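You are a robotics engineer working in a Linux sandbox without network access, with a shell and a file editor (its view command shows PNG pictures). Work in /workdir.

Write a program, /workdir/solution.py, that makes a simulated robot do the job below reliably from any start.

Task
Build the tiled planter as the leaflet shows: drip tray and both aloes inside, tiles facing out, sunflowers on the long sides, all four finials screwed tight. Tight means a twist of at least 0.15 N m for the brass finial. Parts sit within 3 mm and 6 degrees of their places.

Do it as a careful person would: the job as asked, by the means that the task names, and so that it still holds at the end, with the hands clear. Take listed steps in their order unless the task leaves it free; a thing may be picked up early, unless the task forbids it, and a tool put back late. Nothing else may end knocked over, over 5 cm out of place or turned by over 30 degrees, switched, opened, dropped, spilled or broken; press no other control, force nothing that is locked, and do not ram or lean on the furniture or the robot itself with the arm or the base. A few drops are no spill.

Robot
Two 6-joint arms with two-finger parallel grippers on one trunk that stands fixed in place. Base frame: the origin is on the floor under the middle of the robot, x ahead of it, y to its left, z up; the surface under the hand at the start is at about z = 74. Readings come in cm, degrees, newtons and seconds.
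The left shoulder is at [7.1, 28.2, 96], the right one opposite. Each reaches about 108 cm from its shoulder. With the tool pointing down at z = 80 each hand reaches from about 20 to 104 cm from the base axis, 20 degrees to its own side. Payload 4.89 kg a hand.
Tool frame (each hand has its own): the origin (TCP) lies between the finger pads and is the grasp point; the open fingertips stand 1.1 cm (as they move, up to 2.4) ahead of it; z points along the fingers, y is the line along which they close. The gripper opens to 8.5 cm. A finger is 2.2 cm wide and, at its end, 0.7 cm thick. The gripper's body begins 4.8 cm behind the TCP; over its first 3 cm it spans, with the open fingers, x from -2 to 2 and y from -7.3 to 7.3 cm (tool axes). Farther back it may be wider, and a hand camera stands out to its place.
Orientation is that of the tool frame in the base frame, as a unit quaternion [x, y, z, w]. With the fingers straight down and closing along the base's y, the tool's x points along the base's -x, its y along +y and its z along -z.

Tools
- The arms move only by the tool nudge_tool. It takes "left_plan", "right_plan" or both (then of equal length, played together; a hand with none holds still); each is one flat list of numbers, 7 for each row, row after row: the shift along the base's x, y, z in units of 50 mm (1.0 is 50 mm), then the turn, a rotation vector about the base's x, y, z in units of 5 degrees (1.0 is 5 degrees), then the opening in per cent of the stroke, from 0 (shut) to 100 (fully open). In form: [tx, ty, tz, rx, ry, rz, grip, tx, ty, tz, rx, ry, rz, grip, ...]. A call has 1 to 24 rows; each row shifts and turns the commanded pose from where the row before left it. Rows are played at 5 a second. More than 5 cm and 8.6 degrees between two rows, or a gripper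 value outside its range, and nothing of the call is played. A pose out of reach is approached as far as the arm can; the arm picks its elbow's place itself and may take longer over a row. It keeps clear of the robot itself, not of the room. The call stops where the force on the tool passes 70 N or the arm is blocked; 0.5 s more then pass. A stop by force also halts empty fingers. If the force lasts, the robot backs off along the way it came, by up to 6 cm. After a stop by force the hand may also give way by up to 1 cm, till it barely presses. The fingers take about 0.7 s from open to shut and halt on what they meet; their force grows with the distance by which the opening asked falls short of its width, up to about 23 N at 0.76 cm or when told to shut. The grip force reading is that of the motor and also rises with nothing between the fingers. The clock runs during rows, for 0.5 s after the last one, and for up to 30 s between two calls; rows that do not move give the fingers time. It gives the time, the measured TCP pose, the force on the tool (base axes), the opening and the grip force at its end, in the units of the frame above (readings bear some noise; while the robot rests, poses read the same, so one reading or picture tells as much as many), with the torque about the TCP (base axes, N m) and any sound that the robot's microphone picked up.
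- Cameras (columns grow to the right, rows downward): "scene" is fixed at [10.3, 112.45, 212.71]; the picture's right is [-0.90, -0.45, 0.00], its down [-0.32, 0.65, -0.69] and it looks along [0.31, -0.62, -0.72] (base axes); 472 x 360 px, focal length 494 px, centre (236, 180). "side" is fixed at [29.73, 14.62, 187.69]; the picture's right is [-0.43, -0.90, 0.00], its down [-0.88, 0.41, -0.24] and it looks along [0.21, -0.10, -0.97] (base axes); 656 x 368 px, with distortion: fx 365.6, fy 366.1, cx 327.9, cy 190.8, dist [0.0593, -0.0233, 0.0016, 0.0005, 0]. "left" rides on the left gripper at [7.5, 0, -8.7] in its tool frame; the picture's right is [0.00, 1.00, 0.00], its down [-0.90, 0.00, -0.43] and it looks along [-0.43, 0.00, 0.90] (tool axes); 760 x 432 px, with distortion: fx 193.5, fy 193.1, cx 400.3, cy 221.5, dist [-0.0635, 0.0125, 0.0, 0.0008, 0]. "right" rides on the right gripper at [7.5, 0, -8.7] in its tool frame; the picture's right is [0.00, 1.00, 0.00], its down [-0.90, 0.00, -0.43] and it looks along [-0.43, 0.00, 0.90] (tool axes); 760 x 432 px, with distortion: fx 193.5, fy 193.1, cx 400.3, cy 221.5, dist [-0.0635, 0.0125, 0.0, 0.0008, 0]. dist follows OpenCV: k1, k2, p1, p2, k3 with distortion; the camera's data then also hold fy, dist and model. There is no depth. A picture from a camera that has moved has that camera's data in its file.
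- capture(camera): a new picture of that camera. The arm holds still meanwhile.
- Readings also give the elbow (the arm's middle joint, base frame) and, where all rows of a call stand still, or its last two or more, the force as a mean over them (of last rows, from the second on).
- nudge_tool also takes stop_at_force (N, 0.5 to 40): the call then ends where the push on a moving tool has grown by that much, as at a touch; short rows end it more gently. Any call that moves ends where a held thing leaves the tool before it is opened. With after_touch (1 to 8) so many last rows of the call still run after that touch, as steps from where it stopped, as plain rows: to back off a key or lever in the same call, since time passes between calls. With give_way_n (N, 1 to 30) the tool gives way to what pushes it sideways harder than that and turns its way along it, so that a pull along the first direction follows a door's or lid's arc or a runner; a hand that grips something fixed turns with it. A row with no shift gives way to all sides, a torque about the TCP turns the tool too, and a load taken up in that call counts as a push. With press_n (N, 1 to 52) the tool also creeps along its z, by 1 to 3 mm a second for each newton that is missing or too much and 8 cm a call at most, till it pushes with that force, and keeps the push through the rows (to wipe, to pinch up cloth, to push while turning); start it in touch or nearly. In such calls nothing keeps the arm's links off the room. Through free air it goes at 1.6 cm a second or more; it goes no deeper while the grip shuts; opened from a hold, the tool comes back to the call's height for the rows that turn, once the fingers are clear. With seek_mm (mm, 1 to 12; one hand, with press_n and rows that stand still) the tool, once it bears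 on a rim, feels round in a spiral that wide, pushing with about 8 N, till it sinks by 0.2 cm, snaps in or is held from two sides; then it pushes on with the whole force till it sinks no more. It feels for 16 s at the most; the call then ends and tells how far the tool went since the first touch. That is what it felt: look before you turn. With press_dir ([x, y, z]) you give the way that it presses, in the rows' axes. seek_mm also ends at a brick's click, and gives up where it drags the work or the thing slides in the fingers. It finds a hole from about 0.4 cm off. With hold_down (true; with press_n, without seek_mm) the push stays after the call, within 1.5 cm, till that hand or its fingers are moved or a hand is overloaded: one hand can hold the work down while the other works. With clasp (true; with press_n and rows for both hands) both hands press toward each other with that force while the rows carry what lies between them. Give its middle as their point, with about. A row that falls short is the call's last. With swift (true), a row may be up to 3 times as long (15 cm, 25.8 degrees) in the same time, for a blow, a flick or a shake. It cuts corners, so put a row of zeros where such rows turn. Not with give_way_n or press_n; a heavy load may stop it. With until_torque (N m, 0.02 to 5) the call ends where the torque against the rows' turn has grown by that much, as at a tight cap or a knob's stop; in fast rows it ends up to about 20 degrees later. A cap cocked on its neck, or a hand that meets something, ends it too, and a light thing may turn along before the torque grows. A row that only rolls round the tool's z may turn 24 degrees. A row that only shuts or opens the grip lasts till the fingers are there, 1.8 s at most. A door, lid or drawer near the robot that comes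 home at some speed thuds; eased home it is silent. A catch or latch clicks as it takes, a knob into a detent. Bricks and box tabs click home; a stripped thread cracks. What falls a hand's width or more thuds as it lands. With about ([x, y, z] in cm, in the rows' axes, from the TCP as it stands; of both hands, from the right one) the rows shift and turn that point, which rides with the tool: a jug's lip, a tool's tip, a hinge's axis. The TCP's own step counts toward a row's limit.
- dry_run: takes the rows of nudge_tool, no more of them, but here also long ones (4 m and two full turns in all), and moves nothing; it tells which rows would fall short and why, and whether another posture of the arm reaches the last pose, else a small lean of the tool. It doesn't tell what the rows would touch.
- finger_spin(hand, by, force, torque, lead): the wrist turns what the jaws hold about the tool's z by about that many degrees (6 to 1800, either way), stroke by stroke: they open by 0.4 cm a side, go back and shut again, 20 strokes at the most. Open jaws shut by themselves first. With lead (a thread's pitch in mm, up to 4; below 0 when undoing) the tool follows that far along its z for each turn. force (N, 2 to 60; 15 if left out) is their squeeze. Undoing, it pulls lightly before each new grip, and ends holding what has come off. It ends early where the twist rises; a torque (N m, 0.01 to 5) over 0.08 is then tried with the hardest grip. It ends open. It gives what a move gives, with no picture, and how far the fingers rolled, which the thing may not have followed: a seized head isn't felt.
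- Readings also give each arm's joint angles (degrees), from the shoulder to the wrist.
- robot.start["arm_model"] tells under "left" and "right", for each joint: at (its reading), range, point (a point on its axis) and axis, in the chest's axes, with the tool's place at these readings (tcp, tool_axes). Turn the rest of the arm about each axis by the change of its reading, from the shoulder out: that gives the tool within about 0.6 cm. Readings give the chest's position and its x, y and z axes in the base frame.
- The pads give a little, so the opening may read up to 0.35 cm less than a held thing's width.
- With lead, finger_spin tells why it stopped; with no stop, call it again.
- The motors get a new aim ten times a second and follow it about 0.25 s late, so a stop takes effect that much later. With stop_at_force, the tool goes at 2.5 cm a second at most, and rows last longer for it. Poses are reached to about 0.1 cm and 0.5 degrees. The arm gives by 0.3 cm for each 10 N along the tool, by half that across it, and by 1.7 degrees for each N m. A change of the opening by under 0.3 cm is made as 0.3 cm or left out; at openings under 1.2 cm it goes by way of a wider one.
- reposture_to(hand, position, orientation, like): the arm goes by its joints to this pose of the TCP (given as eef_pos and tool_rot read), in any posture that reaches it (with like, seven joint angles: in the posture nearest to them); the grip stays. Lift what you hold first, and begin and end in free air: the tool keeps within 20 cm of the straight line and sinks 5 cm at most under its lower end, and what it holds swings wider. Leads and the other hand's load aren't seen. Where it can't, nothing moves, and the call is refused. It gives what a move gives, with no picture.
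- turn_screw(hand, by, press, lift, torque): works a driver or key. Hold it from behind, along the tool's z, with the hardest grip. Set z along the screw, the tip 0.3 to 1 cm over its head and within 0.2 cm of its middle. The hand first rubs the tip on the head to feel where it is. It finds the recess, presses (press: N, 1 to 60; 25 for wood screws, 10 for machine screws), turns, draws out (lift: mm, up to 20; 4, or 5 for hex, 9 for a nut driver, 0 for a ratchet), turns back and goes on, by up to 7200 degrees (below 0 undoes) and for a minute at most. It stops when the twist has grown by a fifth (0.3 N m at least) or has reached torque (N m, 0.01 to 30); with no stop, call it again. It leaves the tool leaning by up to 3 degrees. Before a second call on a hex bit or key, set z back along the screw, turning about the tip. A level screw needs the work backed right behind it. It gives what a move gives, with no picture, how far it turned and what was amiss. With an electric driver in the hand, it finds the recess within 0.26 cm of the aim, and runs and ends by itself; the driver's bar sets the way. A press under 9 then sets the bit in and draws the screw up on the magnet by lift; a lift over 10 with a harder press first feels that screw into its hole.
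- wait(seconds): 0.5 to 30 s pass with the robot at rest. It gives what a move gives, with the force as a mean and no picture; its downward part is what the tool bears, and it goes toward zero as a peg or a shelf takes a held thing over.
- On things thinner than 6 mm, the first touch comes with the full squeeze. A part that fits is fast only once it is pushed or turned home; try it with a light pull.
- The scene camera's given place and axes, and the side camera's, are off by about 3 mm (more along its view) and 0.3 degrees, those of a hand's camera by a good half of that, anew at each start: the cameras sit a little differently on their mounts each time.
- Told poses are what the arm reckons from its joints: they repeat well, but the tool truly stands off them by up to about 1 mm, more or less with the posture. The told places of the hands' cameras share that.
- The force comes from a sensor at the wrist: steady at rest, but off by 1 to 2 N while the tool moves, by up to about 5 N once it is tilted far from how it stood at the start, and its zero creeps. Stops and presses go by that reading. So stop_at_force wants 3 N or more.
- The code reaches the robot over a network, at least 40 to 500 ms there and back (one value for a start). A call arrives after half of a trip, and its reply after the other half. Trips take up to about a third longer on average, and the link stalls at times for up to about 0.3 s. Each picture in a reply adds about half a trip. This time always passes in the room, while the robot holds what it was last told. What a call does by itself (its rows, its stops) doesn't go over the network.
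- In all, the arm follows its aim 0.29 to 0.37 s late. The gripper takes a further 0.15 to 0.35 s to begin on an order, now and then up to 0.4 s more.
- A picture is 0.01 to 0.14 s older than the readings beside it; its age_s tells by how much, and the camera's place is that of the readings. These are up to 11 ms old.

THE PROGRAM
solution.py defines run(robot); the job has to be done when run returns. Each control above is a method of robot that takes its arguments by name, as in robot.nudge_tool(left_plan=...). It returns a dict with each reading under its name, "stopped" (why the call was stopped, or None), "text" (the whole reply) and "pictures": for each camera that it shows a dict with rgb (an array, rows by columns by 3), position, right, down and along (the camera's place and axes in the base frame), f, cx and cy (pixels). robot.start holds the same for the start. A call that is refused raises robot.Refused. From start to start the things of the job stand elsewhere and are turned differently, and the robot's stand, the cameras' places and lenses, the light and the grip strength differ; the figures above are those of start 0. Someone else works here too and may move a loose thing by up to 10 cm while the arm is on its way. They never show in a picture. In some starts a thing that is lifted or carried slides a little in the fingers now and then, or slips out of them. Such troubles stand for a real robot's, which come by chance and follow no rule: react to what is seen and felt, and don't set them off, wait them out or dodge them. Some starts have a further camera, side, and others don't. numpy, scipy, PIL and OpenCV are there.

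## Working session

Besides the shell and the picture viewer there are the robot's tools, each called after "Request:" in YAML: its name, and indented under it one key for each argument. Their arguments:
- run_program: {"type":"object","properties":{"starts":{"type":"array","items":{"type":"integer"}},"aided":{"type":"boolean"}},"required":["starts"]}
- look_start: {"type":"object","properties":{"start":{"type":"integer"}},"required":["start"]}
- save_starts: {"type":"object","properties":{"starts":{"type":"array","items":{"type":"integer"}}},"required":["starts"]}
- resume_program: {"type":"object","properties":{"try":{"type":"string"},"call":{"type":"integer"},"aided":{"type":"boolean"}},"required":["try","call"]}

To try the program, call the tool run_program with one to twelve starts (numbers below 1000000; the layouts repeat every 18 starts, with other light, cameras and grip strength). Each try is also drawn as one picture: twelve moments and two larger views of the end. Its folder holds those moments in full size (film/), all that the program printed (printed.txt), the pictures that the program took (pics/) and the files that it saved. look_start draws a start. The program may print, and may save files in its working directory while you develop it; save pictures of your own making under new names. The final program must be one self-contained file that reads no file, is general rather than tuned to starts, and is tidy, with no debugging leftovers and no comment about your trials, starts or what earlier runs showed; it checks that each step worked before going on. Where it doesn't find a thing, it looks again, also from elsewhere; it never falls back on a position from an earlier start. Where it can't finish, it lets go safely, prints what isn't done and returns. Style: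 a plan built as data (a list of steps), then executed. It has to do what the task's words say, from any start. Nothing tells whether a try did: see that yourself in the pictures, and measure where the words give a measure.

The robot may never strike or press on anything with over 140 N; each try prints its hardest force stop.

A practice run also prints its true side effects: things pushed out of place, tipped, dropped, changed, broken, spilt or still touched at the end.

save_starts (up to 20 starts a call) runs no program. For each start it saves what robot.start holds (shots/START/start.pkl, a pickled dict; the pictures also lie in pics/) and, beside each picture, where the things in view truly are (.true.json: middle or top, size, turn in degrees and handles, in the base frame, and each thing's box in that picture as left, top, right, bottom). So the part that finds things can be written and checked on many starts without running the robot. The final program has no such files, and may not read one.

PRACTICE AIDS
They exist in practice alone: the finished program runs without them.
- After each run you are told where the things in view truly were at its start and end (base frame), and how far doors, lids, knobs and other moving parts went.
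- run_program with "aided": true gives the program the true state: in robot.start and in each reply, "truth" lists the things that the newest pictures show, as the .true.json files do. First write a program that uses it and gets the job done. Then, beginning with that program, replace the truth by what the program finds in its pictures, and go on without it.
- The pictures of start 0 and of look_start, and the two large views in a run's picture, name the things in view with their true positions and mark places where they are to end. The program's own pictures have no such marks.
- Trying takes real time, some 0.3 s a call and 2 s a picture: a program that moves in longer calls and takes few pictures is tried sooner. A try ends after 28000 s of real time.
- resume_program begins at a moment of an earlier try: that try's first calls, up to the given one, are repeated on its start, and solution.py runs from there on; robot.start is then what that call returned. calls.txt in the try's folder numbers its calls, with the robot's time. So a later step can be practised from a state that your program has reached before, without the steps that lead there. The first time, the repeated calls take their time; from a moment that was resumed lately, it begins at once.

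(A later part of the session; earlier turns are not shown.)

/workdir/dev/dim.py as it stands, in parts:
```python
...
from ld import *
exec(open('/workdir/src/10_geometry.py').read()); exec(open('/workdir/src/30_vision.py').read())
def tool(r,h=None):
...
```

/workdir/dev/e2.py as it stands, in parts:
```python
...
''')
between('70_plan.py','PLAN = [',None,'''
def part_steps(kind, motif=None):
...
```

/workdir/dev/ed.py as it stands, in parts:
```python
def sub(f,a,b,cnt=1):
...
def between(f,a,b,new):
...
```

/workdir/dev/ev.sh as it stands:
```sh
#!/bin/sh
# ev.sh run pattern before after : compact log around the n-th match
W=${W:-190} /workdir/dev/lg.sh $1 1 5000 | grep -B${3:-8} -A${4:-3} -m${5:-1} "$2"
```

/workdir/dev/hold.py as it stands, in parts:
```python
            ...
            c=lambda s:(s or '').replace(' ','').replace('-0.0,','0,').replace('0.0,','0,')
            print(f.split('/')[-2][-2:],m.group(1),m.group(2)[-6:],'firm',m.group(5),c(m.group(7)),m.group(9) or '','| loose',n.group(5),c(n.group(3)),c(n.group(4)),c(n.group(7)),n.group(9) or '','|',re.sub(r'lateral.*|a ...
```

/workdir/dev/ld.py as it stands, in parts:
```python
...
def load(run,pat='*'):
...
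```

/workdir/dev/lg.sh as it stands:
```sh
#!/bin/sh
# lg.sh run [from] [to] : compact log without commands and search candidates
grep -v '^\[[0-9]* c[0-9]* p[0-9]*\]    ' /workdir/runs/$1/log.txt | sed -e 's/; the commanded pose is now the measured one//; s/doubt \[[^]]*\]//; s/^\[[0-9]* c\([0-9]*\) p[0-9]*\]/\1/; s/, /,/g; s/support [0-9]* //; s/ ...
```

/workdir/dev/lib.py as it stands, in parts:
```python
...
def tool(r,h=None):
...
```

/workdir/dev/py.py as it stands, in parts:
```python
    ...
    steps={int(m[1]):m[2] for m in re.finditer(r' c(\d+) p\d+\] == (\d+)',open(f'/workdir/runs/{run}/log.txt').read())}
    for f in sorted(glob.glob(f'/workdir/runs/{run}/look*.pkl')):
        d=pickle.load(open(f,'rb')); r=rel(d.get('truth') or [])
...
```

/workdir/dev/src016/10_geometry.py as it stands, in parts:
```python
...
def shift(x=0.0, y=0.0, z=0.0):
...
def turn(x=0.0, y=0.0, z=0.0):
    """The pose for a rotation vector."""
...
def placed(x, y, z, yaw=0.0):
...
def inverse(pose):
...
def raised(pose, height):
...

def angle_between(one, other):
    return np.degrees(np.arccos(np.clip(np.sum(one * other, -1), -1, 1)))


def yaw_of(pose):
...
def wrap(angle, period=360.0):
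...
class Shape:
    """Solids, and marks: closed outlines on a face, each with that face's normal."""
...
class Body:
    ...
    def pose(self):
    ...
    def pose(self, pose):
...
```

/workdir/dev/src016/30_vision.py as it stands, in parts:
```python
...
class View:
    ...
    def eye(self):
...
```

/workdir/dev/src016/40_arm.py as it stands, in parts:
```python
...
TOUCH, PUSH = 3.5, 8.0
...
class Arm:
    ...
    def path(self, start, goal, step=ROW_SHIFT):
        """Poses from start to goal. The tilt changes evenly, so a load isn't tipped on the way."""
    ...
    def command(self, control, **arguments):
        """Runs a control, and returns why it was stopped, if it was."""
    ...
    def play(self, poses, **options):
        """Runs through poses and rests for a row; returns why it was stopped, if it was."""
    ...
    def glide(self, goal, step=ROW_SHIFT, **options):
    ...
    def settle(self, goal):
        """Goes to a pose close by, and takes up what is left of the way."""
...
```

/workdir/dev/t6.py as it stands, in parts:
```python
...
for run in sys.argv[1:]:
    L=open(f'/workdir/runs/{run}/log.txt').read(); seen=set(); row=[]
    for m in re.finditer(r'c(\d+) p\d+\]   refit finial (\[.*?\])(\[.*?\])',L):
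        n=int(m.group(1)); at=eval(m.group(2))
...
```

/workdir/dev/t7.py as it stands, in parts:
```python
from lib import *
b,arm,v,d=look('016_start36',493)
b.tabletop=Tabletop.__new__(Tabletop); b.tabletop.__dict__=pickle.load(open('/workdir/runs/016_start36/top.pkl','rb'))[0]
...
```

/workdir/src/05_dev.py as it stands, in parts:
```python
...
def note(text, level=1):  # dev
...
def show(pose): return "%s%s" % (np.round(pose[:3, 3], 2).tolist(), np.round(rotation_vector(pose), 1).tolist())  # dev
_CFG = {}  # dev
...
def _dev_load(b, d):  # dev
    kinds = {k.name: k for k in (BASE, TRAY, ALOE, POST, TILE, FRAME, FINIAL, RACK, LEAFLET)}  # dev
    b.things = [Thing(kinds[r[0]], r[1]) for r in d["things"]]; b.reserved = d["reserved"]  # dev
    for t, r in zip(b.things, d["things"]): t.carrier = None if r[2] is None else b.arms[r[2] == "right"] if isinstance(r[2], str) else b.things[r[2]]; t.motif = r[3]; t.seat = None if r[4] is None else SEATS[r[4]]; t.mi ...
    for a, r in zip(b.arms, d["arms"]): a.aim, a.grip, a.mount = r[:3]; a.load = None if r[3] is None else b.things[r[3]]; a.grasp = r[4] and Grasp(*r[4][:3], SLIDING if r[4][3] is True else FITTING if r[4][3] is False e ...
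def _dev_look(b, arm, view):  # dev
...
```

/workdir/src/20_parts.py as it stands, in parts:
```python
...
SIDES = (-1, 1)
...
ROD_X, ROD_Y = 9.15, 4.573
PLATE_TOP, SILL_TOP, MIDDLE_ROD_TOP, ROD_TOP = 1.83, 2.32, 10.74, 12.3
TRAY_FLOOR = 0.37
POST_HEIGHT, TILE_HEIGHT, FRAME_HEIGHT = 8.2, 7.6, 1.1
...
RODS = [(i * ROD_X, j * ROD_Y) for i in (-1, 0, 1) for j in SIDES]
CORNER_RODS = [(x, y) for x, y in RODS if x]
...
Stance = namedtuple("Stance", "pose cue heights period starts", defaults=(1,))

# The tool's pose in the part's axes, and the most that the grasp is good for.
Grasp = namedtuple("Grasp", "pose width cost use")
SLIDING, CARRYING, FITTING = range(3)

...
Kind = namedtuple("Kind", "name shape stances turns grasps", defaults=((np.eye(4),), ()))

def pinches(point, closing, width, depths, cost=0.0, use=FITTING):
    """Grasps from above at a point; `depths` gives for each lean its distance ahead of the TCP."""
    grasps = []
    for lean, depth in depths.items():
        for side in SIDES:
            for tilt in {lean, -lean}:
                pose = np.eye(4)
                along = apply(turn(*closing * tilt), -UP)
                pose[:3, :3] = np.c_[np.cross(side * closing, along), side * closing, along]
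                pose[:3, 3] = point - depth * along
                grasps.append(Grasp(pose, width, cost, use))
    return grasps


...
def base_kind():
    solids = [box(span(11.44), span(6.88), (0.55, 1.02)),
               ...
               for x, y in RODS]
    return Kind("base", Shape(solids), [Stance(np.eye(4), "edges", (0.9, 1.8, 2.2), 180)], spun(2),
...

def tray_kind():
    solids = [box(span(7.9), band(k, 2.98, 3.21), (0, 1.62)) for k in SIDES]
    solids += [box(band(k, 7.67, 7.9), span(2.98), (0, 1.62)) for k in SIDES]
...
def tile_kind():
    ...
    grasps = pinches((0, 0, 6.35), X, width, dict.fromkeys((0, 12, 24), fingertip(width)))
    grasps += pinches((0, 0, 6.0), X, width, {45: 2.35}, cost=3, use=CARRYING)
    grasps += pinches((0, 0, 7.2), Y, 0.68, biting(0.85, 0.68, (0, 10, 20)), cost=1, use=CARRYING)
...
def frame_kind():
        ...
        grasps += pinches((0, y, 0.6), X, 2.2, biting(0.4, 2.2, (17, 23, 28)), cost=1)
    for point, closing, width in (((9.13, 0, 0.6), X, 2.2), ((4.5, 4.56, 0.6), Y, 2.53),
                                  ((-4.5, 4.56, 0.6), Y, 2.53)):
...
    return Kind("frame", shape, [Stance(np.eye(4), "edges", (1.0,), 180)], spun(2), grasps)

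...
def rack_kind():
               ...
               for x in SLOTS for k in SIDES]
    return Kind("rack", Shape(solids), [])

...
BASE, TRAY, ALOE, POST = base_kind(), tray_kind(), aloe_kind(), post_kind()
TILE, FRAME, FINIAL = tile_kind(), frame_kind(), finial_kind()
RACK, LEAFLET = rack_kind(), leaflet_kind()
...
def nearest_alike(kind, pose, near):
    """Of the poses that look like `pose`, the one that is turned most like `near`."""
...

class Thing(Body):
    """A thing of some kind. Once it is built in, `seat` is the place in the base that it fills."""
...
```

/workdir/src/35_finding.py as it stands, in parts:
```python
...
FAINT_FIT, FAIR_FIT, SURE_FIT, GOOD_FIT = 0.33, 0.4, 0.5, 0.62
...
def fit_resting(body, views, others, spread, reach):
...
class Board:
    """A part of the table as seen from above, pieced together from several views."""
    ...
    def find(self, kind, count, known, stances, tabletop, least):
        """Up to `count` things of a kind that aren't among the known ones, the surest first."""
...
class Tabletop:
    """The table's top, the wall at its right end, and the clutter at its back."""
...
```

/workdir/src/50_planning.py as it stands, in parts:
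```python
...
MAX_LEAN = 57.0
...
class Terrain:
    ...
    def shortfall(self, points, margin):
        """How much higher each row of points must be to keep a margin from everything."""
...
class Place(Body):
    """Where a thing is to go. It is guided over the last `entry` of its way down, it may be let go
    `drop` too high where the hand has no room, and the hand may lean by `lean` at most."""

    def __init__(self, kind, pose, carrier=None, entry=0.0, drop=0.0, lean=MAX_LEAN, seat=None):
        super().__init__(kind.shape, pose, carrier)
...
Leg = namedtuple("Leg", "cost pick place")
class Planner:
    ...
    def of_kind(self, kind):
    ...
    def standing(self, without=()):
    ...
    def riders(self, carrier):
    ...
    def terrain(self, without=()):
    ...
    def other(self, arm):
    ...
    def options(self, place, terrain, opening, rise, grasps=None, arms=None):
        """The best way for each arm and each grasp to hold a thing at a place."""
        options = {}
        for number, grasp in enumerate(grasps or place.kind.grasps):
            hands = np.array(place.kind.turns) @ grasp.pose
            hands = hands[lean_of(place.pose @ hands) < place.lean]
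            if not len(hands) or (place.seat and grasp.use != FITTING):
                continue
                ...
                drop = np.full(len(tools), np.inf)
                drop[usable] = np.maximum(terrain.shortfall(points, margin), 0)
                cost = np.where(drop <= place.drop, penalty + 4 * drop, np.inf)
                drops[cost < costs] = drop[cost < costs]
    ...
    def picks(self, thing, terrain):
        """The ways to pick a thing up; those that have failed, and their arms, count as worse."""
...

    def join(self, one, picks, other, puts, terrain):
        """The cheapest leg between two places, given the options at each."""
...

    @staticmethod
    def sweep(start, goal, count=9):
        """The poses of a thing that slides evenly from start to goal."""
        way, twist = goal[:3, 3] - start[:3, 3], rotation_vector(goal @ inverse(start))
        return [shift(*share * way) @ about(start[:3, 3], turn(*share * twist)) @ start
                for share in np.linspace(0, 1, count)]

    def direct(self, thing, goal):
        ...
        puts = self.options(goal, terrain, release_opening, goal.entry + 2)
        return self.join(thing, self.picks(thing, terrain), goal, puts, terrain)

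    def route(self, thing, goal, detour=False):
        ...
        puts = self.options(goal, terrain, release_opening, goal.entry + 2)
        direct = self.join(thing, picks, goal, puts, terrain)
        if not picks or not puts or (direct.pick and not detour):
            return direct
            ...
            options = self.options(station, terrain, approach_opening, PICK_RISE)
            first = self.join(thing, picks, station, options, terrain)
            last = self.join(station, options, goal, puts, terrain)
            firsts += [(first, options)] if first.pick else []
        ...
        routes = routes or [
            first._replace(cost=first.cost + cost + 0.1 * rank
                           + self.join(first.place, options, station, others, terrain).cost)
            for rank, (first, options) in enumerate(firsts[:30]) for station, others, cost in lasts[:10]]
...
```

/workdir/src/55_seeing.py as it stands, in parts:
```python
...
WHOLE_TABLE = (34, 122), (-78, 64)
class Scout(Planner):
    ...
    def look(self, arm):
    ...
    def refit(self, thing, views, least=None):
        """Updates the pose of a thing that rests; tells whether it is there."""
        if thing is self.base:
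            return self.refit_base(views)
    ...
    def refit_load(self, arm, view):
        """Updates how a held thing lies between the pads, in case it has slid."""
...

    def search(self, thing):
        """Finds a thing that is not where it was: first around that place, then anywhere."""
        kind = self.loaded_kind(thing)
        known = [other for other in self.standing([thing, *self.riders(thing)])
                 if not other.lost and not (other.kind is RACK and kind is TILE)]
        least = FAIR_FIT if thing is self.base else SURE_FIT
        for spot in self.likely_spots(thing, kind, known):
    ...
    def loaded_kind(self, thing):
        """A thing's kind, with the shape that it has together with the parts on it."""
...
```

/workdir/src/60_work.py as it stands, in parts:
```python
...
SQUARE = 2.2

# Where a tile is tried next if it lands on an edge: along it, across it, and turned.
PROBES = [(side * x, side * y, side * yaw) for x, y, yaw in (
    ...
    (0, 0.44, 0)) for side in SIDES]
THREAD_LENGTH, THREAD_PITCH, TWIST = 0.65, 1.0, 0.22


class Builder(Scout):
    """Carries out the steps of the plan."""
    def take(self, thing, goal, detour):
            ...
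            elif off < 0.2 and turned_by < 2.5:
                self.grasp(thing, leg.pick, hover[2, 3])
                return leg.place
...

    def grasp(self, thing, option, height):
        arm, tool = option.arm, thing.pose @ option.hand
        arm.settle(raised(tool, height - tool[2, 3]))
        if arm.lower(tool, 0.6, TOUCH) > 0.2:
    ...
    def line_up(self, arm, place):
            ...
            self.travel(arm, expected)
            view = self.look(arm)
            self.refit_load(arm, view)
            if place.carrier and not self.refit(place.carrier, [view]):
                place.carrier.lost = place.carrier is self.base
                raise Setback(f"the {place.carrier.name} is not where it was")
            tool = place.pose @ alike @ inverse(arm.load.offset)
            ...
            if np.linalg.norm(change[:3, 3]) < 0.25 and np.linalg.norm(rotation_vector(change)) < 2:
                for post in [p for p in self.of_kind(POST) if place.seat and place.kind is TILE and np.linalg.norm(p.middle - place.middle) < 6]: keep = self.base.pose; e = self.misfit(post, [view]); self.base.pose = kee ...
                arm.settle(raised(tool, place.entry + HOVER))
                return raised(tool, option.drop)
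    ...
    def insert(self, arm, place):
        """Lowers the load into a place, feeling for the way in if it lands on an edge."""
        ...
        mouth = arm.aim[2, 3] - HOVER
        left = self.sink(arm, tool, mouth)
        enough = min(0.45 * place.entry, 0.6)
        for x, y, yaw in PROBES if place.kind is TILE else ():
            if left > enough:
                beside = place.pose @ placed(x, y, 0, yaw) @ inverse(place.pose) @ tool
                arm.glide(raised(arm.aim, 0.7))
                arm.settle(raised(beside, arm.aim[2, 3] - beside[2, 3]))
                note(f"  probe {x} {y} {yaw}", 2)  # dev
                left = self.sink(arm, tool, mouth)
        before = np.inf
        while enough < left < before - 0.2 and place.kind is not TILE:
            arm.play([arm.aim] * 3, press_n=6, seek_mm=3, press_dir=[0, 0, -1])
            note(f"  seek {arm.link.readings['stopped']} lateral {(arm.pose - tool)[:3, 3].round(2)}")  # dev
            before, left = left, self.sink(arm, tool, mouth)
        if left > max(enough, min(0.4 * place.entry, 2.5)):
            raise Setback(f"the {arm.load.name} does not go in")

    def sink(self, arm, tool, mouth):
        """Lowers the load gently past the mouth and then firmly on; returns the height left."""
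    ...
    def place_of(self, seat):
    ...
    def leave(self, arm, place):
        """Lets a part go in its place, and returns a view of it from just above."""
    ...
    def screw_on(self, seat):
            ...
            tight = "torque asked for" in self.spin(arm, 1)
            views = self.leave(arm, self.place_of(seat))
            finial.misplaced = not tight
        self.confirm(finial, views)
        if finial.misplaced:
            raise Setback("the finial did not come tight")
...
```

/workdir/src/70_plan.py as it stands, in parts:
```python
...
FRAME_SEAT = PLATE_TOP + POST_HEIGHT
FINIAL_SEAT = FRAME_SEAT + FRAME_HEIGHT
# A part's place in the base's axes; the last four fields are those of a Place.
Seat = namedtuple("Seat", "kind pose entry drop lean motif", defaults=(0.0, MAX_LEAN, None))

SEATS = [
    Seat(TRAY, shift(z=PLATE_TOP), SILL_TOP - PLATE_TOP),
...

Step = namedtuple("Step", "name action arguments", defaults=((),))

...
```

```bash
cd /workdir/dev; grep -n -m1 -B16 -A2 SETBACK ../runs/017_start46/log.txt | sed -e 's/^[0-9]*.\[[0-9]* c\([0-9]*\) p[0-9]*\]/\1/; s/, /,/g; s/support [0-9]* //; s/ nudge//; s/; the commanded.*one//' | cut -c1-230
```

```text
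47 == 3 stand the base within reach t102.1 cpu 45 mem 164
47 site [76.19,3.6,74.0][0.0,0.0,11.5] -> [74.69,6.6,74.0][0.0,0.0,11.5] cost 11.4
47 take base [76.19,3.6,74.0][0.0,0.0,11.5] right lean 0 cost 0.0 to [74.69,6.6,74.0][0.0,0.0,11.5]
48     left [] t137.9 [55.6,30.35,104.39][68.4,166.4,0.5] o8.53 F[0.0,0.0,-0.2] M[-0.02,-0.01,-0.01]   
49     left [] t141.1 [45.88,43.09,107.93][0.4,179.9,0.2] o8.53 F[-0.2,0.3,-0.5] M[-0.05,-0.05,0.0]   
50     right [] t146.9 [77.26,-0.88,88.11][17.6,-179.1,0.4] o2.16 F[-0.2,-0.4,0.1] M[0.06,-0.06,0.02]   
51   base [76.15,3.59,74.0][0.0,0.0,11.6] moved [-0.04,0.0,0.0][0.0,0.0,0.1] z -0.03 score 0.70 TRUTH d[-0.05,0.09,0.05] yaw 1 tilt 0/0
52     right ['stop_'] t148.4 [77.15,-0.91,88.15][-18.5,178.9,-0.2] o2.16 F[0.1,-0.4,0.0] M[0.07,-0.01,0.02]   
53     right ['stop_'] t149.6 [77.15,-0.91,88.14][-18.5,178.9,-0.2] o2.16 F[0.1,-0.2,-0.1] M[0.04,0.0,0.01]   
54     right ['stop_'] t150.7 [77.08,-0.83,88.22][-18.5,178.9,-0.2] o2.16 F[0.2,-0.3,-0.3] M[0.05,0.02,0.02]   
55     right ['stop_'] t154.3 [77.1,-0.87,83.46][-18.5,178.9,-0.2] o2.16 F[-0.5,-0.1,0.4] M[0.02,-0.07,0.03]   
56     right [] t156.2 [77.12,-0.92,83.47][17.6,-179.0,-0.4] o0.6 F[0.2,-2.1,0.1] M[-0.02,-0.08,0.01]   
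56   grasp opening 0.6 of 0.52 err [-0.05,-0.04,0.03][-0.2,0.1,0.3] F [ 0.2 -2.1  0.1]
57     right [] t157.9 [77.08,-0.92,83.85][17.6,-179.0,0.2] o0.6 F[-0.2,-0.2,-6.3] M[-0.21,-0.09,-0.01]   TRUTH d[-0.06,0.05,0.02] yaw -1 tilt 1/0
58     right [] t163.5 [70.71,5.88,84.19][-134.9,-118.6,-0.4] o0.6 F[-1.5,-2.5,-4.1] M[-0.04,0.22,0.05]   TRUTH d[0.25,-1.94,0.06] yaw -27 tilt 1/0
59     right [] t166.5 [72.45,9.86,84.22][-172.0,-51.9,-0.7] o0.56 F[-2.6,-3.3,-3.1] M[0.09,0.05,0.04]  ['right hand out of reach,approached as far as the arm can: row 11 (row 11: joint 6 at its end (1 is at the shoulder); short b
59 SETBACK stand the base within reach: the right arm was stopped: it fell short of its aim 
60     right ['stop_'] t169.1 [72.44,9.91,83.7][-171.8,-51.7,-0.9] o0.56 F[0.2,0.3,-4.5] M[0.1,0.08,-0.02] stopped in row 10 (right hand): the force on the tool changed by as much as was asked  TRUTH d[-1.58,-5.04,-0.05] yaw 15 ti
61     right [] t170.7 [72.45,9.94,83.65][-172.3,-51.8,-0.5] o1.28 F[-0.3,-0.1,-0.2] M[0.02,-0.04,0.02]   TRUTH d[-1.48,-5.04,-0.07] yaw 15 tilt 1/0
```

```bash
cd /workdir/dev; export OMP_NUM_THREADS=1; grep -n "nearest_alike\|SLIDING\|\.drop\|refit_load" ../src/*.py | cut -c1-140; grep -h -o "MISMATCH.*" ../runs/017_start{43,44,45,47,48,49,50,51,52,53,54}/log.txt | grep -v "tile" | head -20; W=150 ./ev.sh 017_start48 "does not sit right" 14 1
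```

```text
../src/05_dev.py:22:    for a, r in zip(b.arms, d["arms"]): a.aim, a.grip, a.mount = r[:3]; a.load = None if r[3] is None else b.things[r[3]
../src/20_parts.py:61:SLIDING, CARRYING, FITTING = range(3)
../src/20_parts.py:106:                pinches((0, ROD_Y, 9.0), Y, 0.52, {0: 0.5, 12: 0.5, 24: 0.5}, use=SLIDING))
../src/20_parts.py:172:        grasps += pinches(point, closing, width, biting(0.4, width, (0, 15)), cost=2, use=SLIDING)
../src/20_parts.py:216:def nearest_alike(kind, pose, near):
../src/50_planning.py:87:        self.kind, self.entry, self.drop, self.lean, self.seat = kind, entry, drop, lean, seat
../src/50_planning.py:158:                cost = np.where(drop <= place.drop, penalty + 4 * drop, np.inf)
../src/50_planning.py:212:        slides = any(leg.pick.grasp.use == SLIDING for leg in legs) and terrain.is_free(
../src/50_planning.py:214:        return min((leg for leg in legs if slides or leg.pick.grasp.use != SLIDING),
../src/55_seeing.py:198:    def refit_load(self, arm, view):
../src/55_seeing.py:253:        thing.pose = nearest_alike(thing.kind, found.pose, thing.pose) if loaded else found.pose
../src/60_work.py:80:            self.refit_load(arm, view)
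../src/60_work.py:89:                return raised(tool, option.drop)
../src/60_work.py:151:        if arm.grasp.use == SLIDING:
../src/60_work.py:175:        return Place(seat.kind, seat.pose, self.base, seat.entry, seat.drop, seat.lean, seat)
MISMATCH grooved post [74.7, 33.3, 78.1] yaw 134.0 tilt 0 by 5.9
MISMATCH zinc drip tray [73.4, -31.9, 75.7] yaw -112.0 tilt 0 by 9.4
MISMATCH grooved post [83.4, 13.4, 81.5] yaw 79.0 tilt 1 by 1.7
MISMATCH grooved post [79.8, -4.7, 79.9] yaw 169.0 tilt 0 by 0.7
MISMATCH zinc drip tray [77.3, 5.3, 77.5] yaw 79.0 tilt 0 by 0.9
MISMATCH potted aloe [76.2, 1.0, 82.6] yaw -134.0 tilt 0 by 0.9
MISMATCH potted aloe [78.2, 9.7, 82.6] yaw 113.0 tilt 0 by 0.8
MISMATCH grooved post [83.6, 13.8, 81.5] yaw 79.0 tilt 1 by 1.6
MISMATCH grooved post [83.4, 14.4, 79.9] yaw 79.0 tilt 0 by 0.8
234 MISMATCH grooved post [83.4,13.4,81.5] yaw 79.0 tilt 1 by 1.7
234 MISMATCH grooved post [79.8,-4.7,79.9] yaw 169.0 tilt 0 by 0.7
234 MISMATCH zinc drip tray [77.3,5.3,77.5] yaw 79.0 tilt 0 by 0.9
234 MISMATCH potted aloe [76.2,1.0,82.6] yaw -134.0 tilt 0 by 0.9
234 MISMATCH potted aloe [78.2,9.7,82.6] yaw 113.0 tilt 0 by 0.8
234   base [76.57,4.86,74.0][0,0,78.0] moved [0,0,0][0,0,0] z 0.00 score 0.46 TRUTH d[-0.53,-0.34,0.05] yaw -1 tilt 0/0
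234   base [77.18,5.27,74.0][0,0,78.6] moved [0.53,-0.51,0][0,0,0.6] z 0.05 score 0.67 TRUTH d[0.08,0.07,0.05] yaw -0 tilt 0/0
234   misfit post [0.03,-0.1,1.41][0.9,0.7,0.3] score [0.58,0.53,0.81,0.79] TRUTH d[0.07,-0.06,-1.57] yaw -0 tilt 1/0
236   base [77.18,5.27,74.0][0,0,78.6] moved [0,0,0][0,0,0] z 0.04 score 0.65 TRUTH d[0.08,0.07,0.05] yaw -0 tilt 0/0
236   misfit post [0.02,-0.01,1.58][0.9,0.8,0.2] score [0.55,0.54,0.76,0.76] TRUTH d[0.07,-0.06,-1.57] yaw -0 tilt 1/0
239   base [77.2,5.25,74.0][0,0,78.6] moved [-0.02,-0.02,0][0,0,-0.1] z 0.01 score 0.64 TRUTH d[0.1,0.05,0.05] yaw -0 tilt 0/0
239   misfit post [0.06,0.03,1.58][0.9,0.7,0.2] score [0.55,0.56,0.75,0.75] TRUTH d[0.1,-0.09,-1.57] yaw -0 tilt 1/0
241   base [77.19,5.25,74.0][0,0,78.6] moved [0,0.01,0][0,0,0.1] z 0.02 score 0.63 TRUTH d[0.09,0.05,0.05] yaw -0 tilt 0/0
241   misfit post [0.05,0,1.57][0.8,0.8,0.5] score [0.54,0.54,0.73,0.73] TRUTH d[0.08,-0.08,-1.57] yaw -0 tilt 1/0
241 SETBACK fit post 5 of 6: the post does not sit right 
241 take post [83.49,13.36,77.4][0,0,78.6] left lean 0 cost 2.5 to [88.0,38.0,74.0][0,0,78.6]
```

```bash
cd /workdir/dev; export OMP_NUM_THREADS=1; python3 - <<'E'
import re,glob
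for f in sorted(glob.glob('../runs/01[67]_*/log.txt')):
    L=open(f).read(); m=re.findall(r'misfit tray \[(.*?)\]\[(.*?)\] score \[(\S+),',L)
    rim=re.findall(r'insert post left (1\.[4-7]\d)',L); mp=re.findall(r'misfit post \[\S+ \S+ (1\.[3-7]\d*)\]',L)
    if m: a=eval(m[-1][0]); print(f.split('/')[-2][-2:],'%.2f %.2f yaw %s s%s'%(a[0],a[1],m[-1][1].split()[-1],m[-1][2]),rim[:2] or '',mp[:1] or '',end=' | ')
E
echo; grep -l "MISMATCH zinc drip tray \[73.4" ../runs/017*/log.txt; s=$(grep -l "MISMATCH zinc drip tray \[73.4" ../runs/017*/log.txt | cut -d/ -f3); W=130 ./ev.sh $s "MISMATCH zinc" 3 7;  W=130 ./ev.sh 017_start43 "MISMATCH grooved" 1 0; grep -m3 "found\|post 0.[34]" ../runs/017_start43/log.txt | cut -c1-120; W=150 ./lg.sh 017_start48 1 900 | grep -A5 -m1 "^22[0-9] *insert post" 
```

```text
31 0.09 -0.05 yaw -0.1 s0.54 ['1.53', '1.50'] ['1.32'] | 32 0.05 0.09 yaw -0.2 s0.8   | 33 0.17 -0.04 yaw -0.0 s0.74   | 34 0.04 0.06 yaw -0.1 s0.77   | 35 -0.17 0.03 yaw -0.3 s0.58   | 36 0.08 -0.01 yaw -0.0 s0.76   | 37 -0.11 0.03 yaw 0.2 s0.7   | 38 -0.07 0.07 yaw 0.0 s0.75   | 39 0.00 0.05 yaw 0.2 s0.73   | 40 -0.07 0.02 yaw 0.2 s0.7   | 41 -0.06 0.01 yaw -0.0 s0.77   | 42 0.14 -0.02 yaw -0.3 s0.81   | 43 0.02 0.05 yaw -0.0 s0.69   | 44 0.20 0.15 yaw -0.0 s0.69   | 45 0.14 0.02 yaw 0.4 s0.72   | 47 -0.08 -0.01 yaw -0.1 s0.77   | 48 0.13 -0.13 yaw -0.3 s0.82 ['1.54', '1.54'] ['1.41'] | 49 -0.04 0.07 yaw -0.2 s0.66   | 50 -0.12 -0.08 yaw 0.0 s0.75 ['1.53', '1.56']  | 51 -0.05 0.10 yaw 0.1 s0.67   | 52 0.02 -0.05 yaw 0.1 s0.77   | 53 0.00 -0.03 yaw -0.1 s0.68   | 54 0.08 0.02 yaw -0.2 s0.76   | 
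../runs/017_start48/log.txt
62   base [76.74,4.55,74.0][0,0,77.4] moved [0.03,-0.02,0][0,0,0.5] z 0.03 score 0.73 TRUTH d[0.04,0.05,0.05] yaw -1 tilt 0/0
62 == 4 fit tray 1 of 1 t153.8 cpu 38 mem 165
62 take tray [72.71,-22.53,74.0][0,0,67.2] right lean 0 cost 0.1 to [76.74,4.55,75.83][0,0,77.4]
64 MISMATCH zinc drip tray [73.4,-31.9,75.7] yaw -112.0 tilt 0 by 9.4
64   refit tray [72.65,-22.88,74.0][0,0,66.6] moved [-0.35,-0.08,0][0,0,-0.6] score 0.08 [] TRUTH d[-0.75,9.02,0] yaw -1 tilt 0/0
64   refit tray [73.37,-23.19,74.0][0,0,67.2] moved [-0.35,-0.86,0][0,0,-0.1] score 0.10 [] TRUTH d[-0.03,8.71,0] yaw -1 tilt 0/0
71 found tray at [73.57,-31.88,74.0][0,0,67.6] TRUTH d[0.17,0.02,0] yaw -0 tilt 0/0
71 take tray [73.57,-31.88,74.0][0,0,67.6] right lean 0 cost 1.6 to [76.74,4.55,75.83][0,0,77.4]
73   refit tray [73.48,-31.83,74.0][0,0,67.7] moved [0.01,0.11,0][0,0,0.1] score 0.72 [] TRUTH d[0.08,0.07,0] yaw -0 tilt 0/0
78   grasp opening 0.4 of 0.41 err [-0.05,0.01,-0.04][0.1,0.1,-0.1] F [-0.9  0.2  0.6]
82   hold tray [-0.11,0.09,-0.04][-0.5,-1.3,0] foot [-0.16  0.11 -0.04] score 0.67 TRUTH d[0.04,0.06,0.02] yaw 0 tilt 0/1
29 leaflet [91.74,1.11,74.0][0,0,-6.3] 0.66
31 MISMATCH grooved post [74.7,33.3,78.1] yaw 134.0 tilt 0 by 5.9
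[81 c29 p12]    post 0.49 0.66 [57.7 16.2 78.1]
[81 c29 p12]    post 0.46 0.68 [80.5 32.1 78.1]
[81 c29 p12]    post 0.43 0.68 [63.3 42.5 78.1]
228   insert post left 1.54 lateral [ 0.03 -0.06] F [0.8 0.  0.5] TRUTH d[0.19,0,-0.03] yaw -0 tilt 1/0
229   seek None lateral [0.52 0.51 1.46]
230   insert post left 1.43 lateral [0.59 0.47] F [-0.8 -0.7  0.3] TRUTH d[0.23,-0.07,-0.14] yaw -0 tilt 1/0
234 MISMATCH grooved post [83.4,13.4,81.5] yaw 79.0 tilt 1 by 1.7
234 MISMATCH grooved post [79.8,-4.7,79.9] yaw 169.0 tilt 0 by 0.7
234 MISMATCH zinc drip tray [77.3,5.3,77.5] yaw 79.0 tilt 0 by 0.9
```

```bash
cd /workdir/dev; export OMP_NUM_THREADS=1; cat > /tmp/e.py <<'E'
import sys,re; sys.path.insert(0,'/workdir/dev')
from ed import *
P='20_parts.py'
sub(P,'''# The tool's pose in the part's axes, and the most that the grasp is good for.
Grasp = namedtuple("Grasp", "pose width cost use")
SLIDING, CARRYING, FITTING = range(3)''','''# The tool's pose in the part's axes. A `rough` grasp serves to carry the part, not to build it in.
Grasp = namedtuple("Grasp", "pose width cost rough")''')
sub(P,'cost=0.0, use=FITTING):','cost=0.0, rough=False):')
sub(P,'Grasp(pose, width, cost, use)','Grasp(pose, width, cost, rough)')
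sub(P,'use=CARRYING','rough=True',9)
between(P,'    return Kind("base"','def tray_kind','''    grasps = [grasp for j in SIDES for grasp in pinches(
        (0, j * ROD_Y, 9.0), Y, 0.52, dict.fromkeys((0, 12, 24), 0.5))]
    return Kind("base", Shape(solids), [Stance(np.eye(4), "edges", (0.9, 1.8, 2.2), 180)],
                grasps=grasps)


''')
between(P,'    for point, closing, width in','    return Kind("frame"','')
between(P,'def nearest_alike','class Thing','')
L='50_planning.py'
sub(L,'(place.seat and grasp.use != FITTING)','(place.seat and grasp.rough)')
between(L,'    def join(','    @staticmethod\n    def sweep','''    @staticmethod
    def join(picks, place, puts):
        """The cheapest leg to a place, given the options at both ends."""
        legs = [Leg(picks[key].cost + puts[key].cost, picks[key], place) for key in picks if key in puts]
        return min(legs, key=lambda leg: leg.cost, default=Leg(np.inf, None, place))

''')
sub(L,'self.join(thing, self.picks(thing, terrain), goal, puts, terrain)','self.join(self.picks(thing, terrain), goal, puts)')
sub(L,'self.join(thing, picks, goal, puts, terrain)','self.join(picks, goal, puts)')
sub(L,'self.join(thing, picks, station, options, terrain)','self.join(picks, station, options)')
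sub(L,'self.join(station, options, goal, puts, terrain)','self.join(options, goal, puts)')
sub(L,'''            first._replace(cost=first.cost + cost + 0.1 * rank
                           + self.join(first.place, options, station, others, terrain).cost)''','''            first._replace(cost=first.cost + self.join(options, station, others).cost + cost + 0.1 * rank)''')
sub(L,'if not picks or not puts or (direct.pick and not detour):','if not picks or not puts or (direct.pick and not detour) or thing is self.base:')
sub(L,'''it may be let go
    `drop` too high where the hand has no room, and the hand may lean by `lean` at most."""''','''it is let go at
    a height within the range `drop`, as the hand has room, and the hand leans by `lean` at most."""''')
sub(L,'entry=0.0, drop=0.0, lean','entry=0.0, drop=(0, 0), lean')
sub(L,'''                drop[usable] = np.maximum(terrain.shortfall(points, margin), 0)
                cost = np.where(drop <= place.drop, penalty + 4 * drop, np.inf)''','''                drop[usable] = np.maximum(terrain.shortfall(points, margin), least)
                cost = np.where(drop <= most, penalty + 4 * (drop - least), np.inf)''')
sub(L,'''        options = {}
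        for number''','''        options, (least, most) = {}, place.drop
        for number''')
S='55_seeing.py'
between(S,'    def refit_load','    def search','')
sub(S,'''        thing.pose = nearest_alike(thing.kind, found.pose, thing.pose) if loaded else found.pose
''','''        flipped = loaded and abs(wrap(yaw_of(found.pose) - yaw_of(thing.pose))) > 90
        thing.pose = found.pose @ turn(z=180 * flipped)
''')
W='60_work.py'
sub(W,'''            view = self.look(arm)
            self.refit_load(arm, view)
            if place.carrier and not self.refit(place.carrier, [view]):
                place.carrier.lost = place.carrier is self.base
''','''            if place.carrier and not self.refit(place.carrier, [self.look(arm)]):
                place.carrier.lost = True
''')
between(W,'                for post in [p for p in','                arm.settle(raised(tool, place.entry','')
sub(W,'if arm.grasp.use == SLIDING:','if thing is self.base:')
between(W,'# Where a tile is tried next','THREAD_LENGTH,','')
sub(W,'''class Builder(Scout):''','''def probes(place, left):
    """The shifts and turns to try with a part that has stopped `left` above its place."""
    if place.kind is TILE:
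        return [(side * x, side * y, side * yaw) for x, y, yaw in (
            (0, 0.13, 0), (0.11, 0, 0), (0.11, 0.14, 0), (-0.11, 0.14, 0), (0, 0.28, 0), (0, 0, 1.4),
            (0, 0.44, 0)) for side in SIDES]
    if place.kind is POST and left < TRAY_HEIGHT + 0.4:
        return [(*0.12 * np.sign(place.offset[:2, 3]), yaw) for yaw in (0, 8, -8)]
    return []


class Builder(Scout):''')
between(W,'        left = self.sink(arm, tool, mouth)\n        enough','        if left > max(enough','''        enough = min(0.45 * place.entry, 0.6)
        before, left = np.inf, self.sink(arm, tool, mouth)
        while enough < left < before - 0.2 and not probes(place, left):
            arm.play([arm.aim] * 3, press_n=6, seek_mm=3, press_dir=[0, 0, -1])
            note(f"  seek {arm.link.readings['stopped']} lateral {(arm.pose - tool)[:3, 3].round(2)}")  # dev
            before, left = left, self.sink(arm, tool, mouth)
        origin = tool if place.kind is TILE else arm.aim
        for x, y, yaw in probes(place, left):
            if left > enough:
                beside = place.pose @ placed(x, y, 0, yaw) @ inverse(place.pose) @ origin
                arm.glide(raised(arm.aim, 0.7))
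                arm.glide(level_with(beside, arm.aim), 0.1, stop_at_force=PUSH)
                note(f"  probe {x} {y} {yaw}", 2)  # dev
                left = self.sink(arm, tool, mouth)
                if abs(yaw) > SQUARE:
                    arm.glide(level_with(origin, arm.aim), stop_at_force=PUSH)
''')
sub(W,'arm.settle(raised(tool, height - tool[2, 3]))','arm.settle(level_with(tool, hover))')
sub(W,'def grasp(self, thing, option, height):','def grasp(self, thing, option, hover):')
sub(W,', hover[2, 3])',', hover)',9)
sub('10_geometry.py','def angle_between','''def level_with(pose, other):
    return raised(pose, other[2, 3] - pose[2, 3])


def angle_between''')
sub(P,'TRAY_FLOOR = 0.37','TRAY_FLOOR, TRAY_HEIGHT = 0.37, 1.62')
sub(P,'(0, 1.62)','(0, TRAY_HEIGHT)',9)
sub(P,'    return Kind("rack", Shape(solids), [])','    return Kind("rack", Shape(solids), [Stance(np.eye(4), "edges", (0.7, 2.5), 180)])')
sub(S,'''        known = [other for other in self.standing([thing, *self.riders(thing)])
                 if not other.lost and not (other.kind is RACK and kind is TILE)]
        least = FAIR_FIT if thing is self.base else SURE_FIT''','''        known = [other for other in self.standing([thing, *self.riders(thing)])
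                 if not other.lost and {other.kind.name, kind.name} != {RACK.name, TILE.name}]
        least = FAIR_FIT if thing.kind in (BASE, RACK) else SURE_FIT''')
N='70_plan.py'
sub(N,'defaults=(0.0, MAX_LEAN, None)','defaults=((0, 0), MAX_LEAN, None)')
between(N,'SEATS = [','Step = named','''def tile_seat(x, y, yaw, motif):
    """The fingers hold a tile by its edges, so they let it go above the rods."""
    return Seat(TILE, placed(x, y, SILL_TOP, yaw), FRAME_SEAT - SILL_TOP, (4.0, 4.8), 25, motif)


SEATS = [
    Seat(TRAY, shift(z=PLATE_TOP), SILL_TOP - PLATE_TOP),
    *[Seat(ALOE, shift(4.6 * side, 0, PLATE_TOP + TRAY_FLOOR), 1.25) for side in SIDES],
    *[Seat(POST, shift(x, y, PLATE_TOP), (ROD_TOP if x else MIDDLE_ROD_TOP) - PLATE_TOP, (0, 2.5))
      for x, y in RODS],
    *[tile_seat(i * ROD_X / 2, j * ROD_Y, 90 + 90 * j, "sunflower") for j in SIDES for i in SIDES],
    *[tile_seat(side * ROD_X, 0, 90 * side, "daisy") for side in SIDES],
    Seat(FRAME, shift(z=FRAME_SEAT), ROD_TOP - FRAME_SEAT, (0, 0.4)),
    *[Seat(FINIAL, shift(x, y, FINIAL_SEAT), ROD_TOP - FINIAL_SEAT - THREAD_LENGTH, lean=8)
      for x, y in CORNER_RODS],
]

''')
sub('05_dev.py','Grasp(*r[4][:3], SLIDING if r[4][3] is True else FITTING if r[4][3] is False else r[4][3])','Grasp(*r[4][:3], False)')
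sub(W,'''            finial.misplaced = not tight
''','''            finial.misplaced = not tight
            if _CFG.pop("unscrew", 0): finial.misplaced = True  # dev
''')
sub(W,'''            views = self.leave(arm, self.place_of(seat))
            finial.misplaced''','''            if _CFG.get("twist"): note("TWIST " + str(arm.command("finger_spin", hand=arm.name, by=90, force=15, lead=1.0, torque=0.15)) + arm.link.readings["text"][-400:])  # dev
            views = self.leave(arm, self.place_of(seat))
            finial.misplaced''')
E
python3 /tmp/e.py; python3 p1.py 2 3 10 12 | cut -c1-300; python3 - <<'E'
from lib import *
import re
# rack search and loaded-base search on recorded search views
def search_views(run,pat):
    L=open(f'/workdir/runs/{run}/log.txt').read(); c=int(re.search(r' c(\d+) p\d+\] '+pat,L).group(1))
    ns=sorted(int(f[-8:-4]) for f in glob.glob(f'/workdir/runs/{run}/look*.pkl')); return [n for n in ns if n<=c][-3:]
for run,pat,kind in (('016_start31','found sunflower',RACK),('016_start32','found sunflower',RACK),('016_start36','   base 0\\.\\d\\d 0',BASE),('016_start37','   base 0\\.\\d\\d 0',BASE)):
    if kind is BASE:
        L=open(f'/workdir/runs/{run}/log.txt').read(); c=int(re.search(r' c(\d+) p\d+\] SETBACK fit frame 1 of 1: the frame is not',L).group(1)); ns=[n for n in sorted(int(f[-8:-4]) for f in glob.glob(f'/workdir/runs/{run}/look*.pkl')) if n>c][:3]
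    else: ns=search_views(run,pat)
    ls=[look(run,n) for n in ns]; b=ls[0][0]; top=Tabletop.__new__(Tabletop); top.__dict__=pickle.load(open(f'/workdir/runs/{run}/top.pkl','rb'))[0]
    t=b.of_kind(kind)[0]
    if kind is BASE: f=b.of_kind(FRAME)[0]; f.offset=raised(f.offset,1.3)
    k=b.loaded_kind(t); known=[o for o in b.standing([t,*b.riders(t)]) if not o.lost and {o.kind.name,k.name}!={'rack','tile'}]
    area=[(max(at-27,low),min(at+27,high)) for at,(low,high) in zip(t.middle,WHOLE_TABLE)]
    t0=time.time(); B=Board([l[2] for l in ls],*area); fs=B.find(k,2,known,k.stances,top,0.2)
    print(run,kind.name,show(t.pose),[(show(f.pose),round(fit_resting(f,B.views,known,0.3,(3,2)).score,2)) for f in fs],round(time.time()-t0))
E
cd ..; python3 dev/build.py '{"resume":("017_start54",13),"unscrew":1,"twist":1}'
```

```text
2 26s site [-10.5   6. ]/70 (1s); |clear; pos:L0>0@62,-8 c2; |clear; fin:L44>45@68,44 c9; |; SQ 2,2,1,1,1,1; til:L0>0@77,23 c4; SQ 11,10,10,10,1,1; fra:R12>12@94,-32 c14; fra:R27>27 c11; fin:R0>0@85,-14 c14 7s; fin:R44>45@86,-14 c12; fin:L45>45@72,38 c11; fin:R54>35@66,-20 c11
3 26s site [-12.   3.]/-90 (1s); |clear; alo:R31>31@74,-14 c9; |clear; pos:R0>0@84,-16 c0; |; pos:L12>12 c10 d1.0; SQ 1,2,1,1,1,1; SQ 1,11,10,1,10,10; fra:R12>12 c10; fin:L0>0@65,-11 c13 7s; fin:R44>45@66,-12 c11; fin:R44>45@64,-12 c11; fin:L44>45@76,36 c15; fin:L54>34@64,34 c10
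10 36s site [-1.5  3. ]/0 (2s); |; SQ 1,1,2,1,1,1; SQ 10,1,11,10,10,1; fra:R27>27 c11; fin:R0>0@62,-11 c13 7s; fin:R44>45@62,-12 c11; fin:R45>45@78,-12 c12; fin:R45>45@72,-12 c14; fin:R0>0@87,-16 c14 7s; fin:R45>45@72,-12 c12
12 26s site [1.5 3. ]/-10 (1s); |; til:L0>0@78,23 c4; til:L0>0@78,23 c3; SQ 1,1,1,2,1,1; SQ 10,10,10,2,1,10; fra:R0>0 c8 d0.3; fin:R0>0@58,0 c13 7s; fin:L54>34@58,0 c11; fin:L44>45@58,2 c14; fin:L44>45@60,12 c11; fin:L54>34@62,38 c10
016_start31 rack [65.46, 13.51, 74.0][0.0, 0.0, 0.0] [('[65.55, 13.62, 74.0][0.0, 0.0, 0.2]', np.float64(0.47))] 1
016_start32 rack [70.21, 6.36, 74.0][0.0, 0.0, -1.2] [('[70.19, 6.3, 74.0][0.0, 0.0, -1.1]', np.float64(0.51))] 1
016_start36 base [68.73, -2.78, 74.0][0.0, 0.0, 90.1] [('[68.7, -2.71, 74.0][0.0, 0.0, -89.6]', np.float64(0.67))] 33
016_start37 base [75.54, -1.37, 74.0][0.0, 0.0, 59.9] [('[75.54, -1.45, 74.0][-0.0, -0.0, -120.2]', np.float64(0.51))] 31
```

Request:
resume_program:
  try: "017_start54"
  call: 238
  aided: true

```text
start 54: the program ran to its end; ended at 1319 s after 233 calls; force stops 0; side effects: none; picture: runs/018_start54/film.png
truly, at the start (base frame, cm): planter base middle [68.5, -3.0, 80.1], turned -90.0 degrees; grooved post middle [69.4, 32.1, 78.1], turned 118.0 degrees; grooved post middle [57.1, 29.1, 78.1], turned 50.0 degrees; grooved post middle [82.3, 28.1, 78.1], turned -57.0 degrees; grooved post middle [56.0, 37.3, 78.1], turned -89.0 degrees; grooved post middle [48.8, 29.6, 78.1], turned 71.0 degrees; grooved post middle [72.6, 27.1, 78.1], turned 154.0 degrees; sunflower tile middle [55.0, 16.9, 78.6], turned -84.0 degrees; sunflower tile middle [63.0, 17.7, 78.6], turned -84.0 degrees; sunflower tile middle [67.0, 18.1, 78.6], turned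 -84.0 degrees; sunflower tile middle [74.9, 19.0, 78.6], turned -84.0 degrees; daisy tile middle [59.0, 17.3, 78.6], turned -84.0 degrees; daisy tile middle [70.9, 18.6, 78.6], turned -84.0 degrees; zinc drip tray middle [62.7, -29.3, 75.7], turned -88.0 degrees; potted aloe middle [51.7, -31.4, 80.4], turned -41.0 degrees; potted aloe middle [53.4, -13.0, 80.4], turned 91.0 degrees
truly, at the end (base frame, cm): planter base middle [68.5, -3.0, 80.1], turned -90.0 degrees; grooved post middle [63.9, -3.0, 79.9], turned 90.0 degrees; grooved post middle [63.8, -12.2, 79.9], turned 91.0 degrees; grooved post middle [73.1, -3.0, 79.9], turned -90.0 degrees; grooved post middle [63.9, 6.2, 79.9], turned -87.0 degrees; grooved post middle [73.2, 6.2, 79.9], turned 90.0 degrees; grooved post middle [73.1, -12.2, 79.9], turned -179.0 degrees; sunflower tile middle [63.9, 1.7, 80.1], turned -91.0 degrees; sunflower tile middle [63.8, -7.7, 80.1], turned -90.0 degrees; sunflower tile middle [73.1, -7.7, 80.1], turned 90.0 degrees; sunflower tile middle [73.1, 1.5, 80.1], turned 90.0 degrees; daisy tile middle [68.6, 6.2, 80.1], turned 180.0 degrees; daisy tile middle [68.4, -12.3, 80.1], turned 0.0 degrees; zinc drip tray middle [68.5, -3.0, 77.5], turned -90.0 degrees; potted aloe middle [68.6, 1.6, 82.6], turned 109.0 degrees; potted aloe middle [68.5, -7.6, 82.6], turned 121.0 degrees
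screw on finial 1 of 4: the finial did not come tight
screw on finial 1 of 4: there is no way to bring the finial to its place
screw on finial 1 of 4: there is no way to bring the finial to its place
screw on finial 1 of 4: there is no way to bring the finial to its place
screw on finial 1 of 4: there is no way to bring the finial to its place
screw on finial 1 of 4: there is no way to bring the finial to its place
screw on finial 1 of 4: there is no way to bring the finial to its place
screw on finial 1 of 4: there is no way to bring the finial to its place
screw on finial 1 of 4: there is no way to bring the finial to its place
screw on finial 1 of 4: there is no way to bring the finial to its place
Not done: 'screw on finial 1 of 4' and the 4 steps after it.
```

```bash
cd /workdir/dev
W=135 ./lg.sh 018_start54 1 900 | grep -v "^[0-9]* *base \|refit\|grasp\|paint\|misfit post\|^[a-z]" | sed 's/TRUTH.*//; s/lateral.*//' | awk '/== 21/{f=1} f||/probe|square post|SETB/' | head -40; grep -A14 TWIST ../runs/018_start54/log.txt | cut -c1-200 | head -20
```

```text
392 square post [0,-4.57,1.83][0,0,0] by -3.1 cost 1.5
406 == 21 fit frame 1 of 1 t978.0 cpu 17 mem 121
406 take frame [78.24,-43.26,74.0][0,0,107.4] right lean 12 cost 7.7 to [68.59,-2.83,84.03][0,0,90.0]
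420   insert frame left 2.25 
421   seek stopped in row 4 (right hand): it sank and bears again,or is held from two sides 
422   insert frame left 1.16 
423   seek stopped in row 4 (right hand): it sank and bears again,or is held from two sides 
424   insert frame left 0.03 
428   misfit frame [0.03,-0.05,0.13][0.4,-0.1,-0.1] score [0.77,0.73,0.45,0.45] 
428 == 22 screw on finial 1 of 4 t1033.2 cpu 18 mem 121
428 take finial [49.16,-4.71,75.22][-64.8,72.0,64.8] left lean 45 cost 9.5 to [50.0,-10.0,74.0][0,0,90.0]
441 take finial [50.0,-10.0,74.0][0,0,90.0] right lean 0 cost 0.0 to [73.1,-11.98,85.78][0,0,90.0]
445 take finial [49.94,-9.75,74.0][0,0,90.0] right lean 0 cost 0.0 to [73.1,-11.98,85.78][0,0,90.0]
456   insert finial left 0.52 
457   seek stopped in row 4 (right hand): it sank and bears again,or is held from two sides 
458   insert finial left -0.01 
459   spin None z 14.08
460   spin None z 13.94
461   spin None z 13.75
462   spin the twist at the wrist rose to the torque asked for z 13.74
463 TWIST the twist at the wrist rose to the torque asked formean force: [0.7,-0.21,0.26]
467   misfit finial [-0.1,-0.03,0.06][-0.4,0.1,0] score [0.59,0.55,0.3,0.31] 
467 SETBACK screw on finial 1 of 4: the finial did not come tight 
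467 take finial [73.09,-11.98,85.13][0,0,89.8] right lean 0 cost 1.2 to [73.09,-11.98,85.78][0,0,89.8]
469 SETBACK screw on finial 1 of 4: there is no way to bring the finial to its place 
469 SETBACK screw on finial 1 of 4: there is no way to bring the finial to its place 
469 SETBACK screw on finial 1 of 4: there is no way to bring the finial to its place 
469 SETBACK screw on finial 1 of 4: there is no way to bring the finial to its place 
469 SETBACK screw on finial 1 of 4: there is no way to bring the finial to its place 
469 SETBACK screw on finial 1 of 4: there is no way to bring the finial to its place 
469 SETBACK screw on finial 1 of 4: there is no way to bring the finial to its place 
469 SETBACK screw on finial 1 of 4: there is no way to bring the finial to its place 
469 SETBACK screw on finial 1 of 4: there is no way to bring the finial to its place 
[1505 c463 p44] TWIST the twist at the wrist rose to the torque asked formean force: [0.7, -0.21, 0.26]
right_moment: [0.03, 0.1, -0.02]
right_opening: 3.64
right_gripper_force: 0.0
right_joint angles: [13.4, 39.4, 0.0, 76.0, 114.9, 90.0, 34.6]
right_elbow: [32.11, -35.09, 128.8]
chest position: [-0.01, 0.01, 95.99]
chest axes: [[1.0, 0.0, 0.0], [0.0, 1.0, 0.0], [0.0, 0.0, 1.0]]
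fingers rolled: 0.0
strokes: 2
stopped: the twist at the wrist rose to the torque asked for
[1506 c464 p44]     right nudge [] t1303.3 [73.11, -12.22, 87.75][-33.0, -176.5, 0.4] o3.04 F[0.6, -0.2, 0.2] M[0.04, 0.08, -0.03]   
[1507 c465 p44]     right nudge [] t1305.0 [73.09, -12.21, 91.69][-33.0, -176.5, 0.4] o3.04 F[0.6, -0.5, -0.4] M[0.07, 0.08, -0.02]   
[1509 c466 p44]     right nudge [] t1307.1 [73.09, -12.2, 91.68][-33.0, -176.5, 0.4] o4.96 F[0.8, -0.5, -0.5] M[0.07, 0.1, -0.03]   
[1510 c467 p45]   base [68.55, -2.82, 74.0][0.0, 0.0, 89.8] moved [0.01, 0.0, 0.0][0.0, 0.0, -0.0] z 0.12 score 0.66 support 815 TRUTH d[0.05, 0.18, 0.05] yaw -0 tilt 0/0
```

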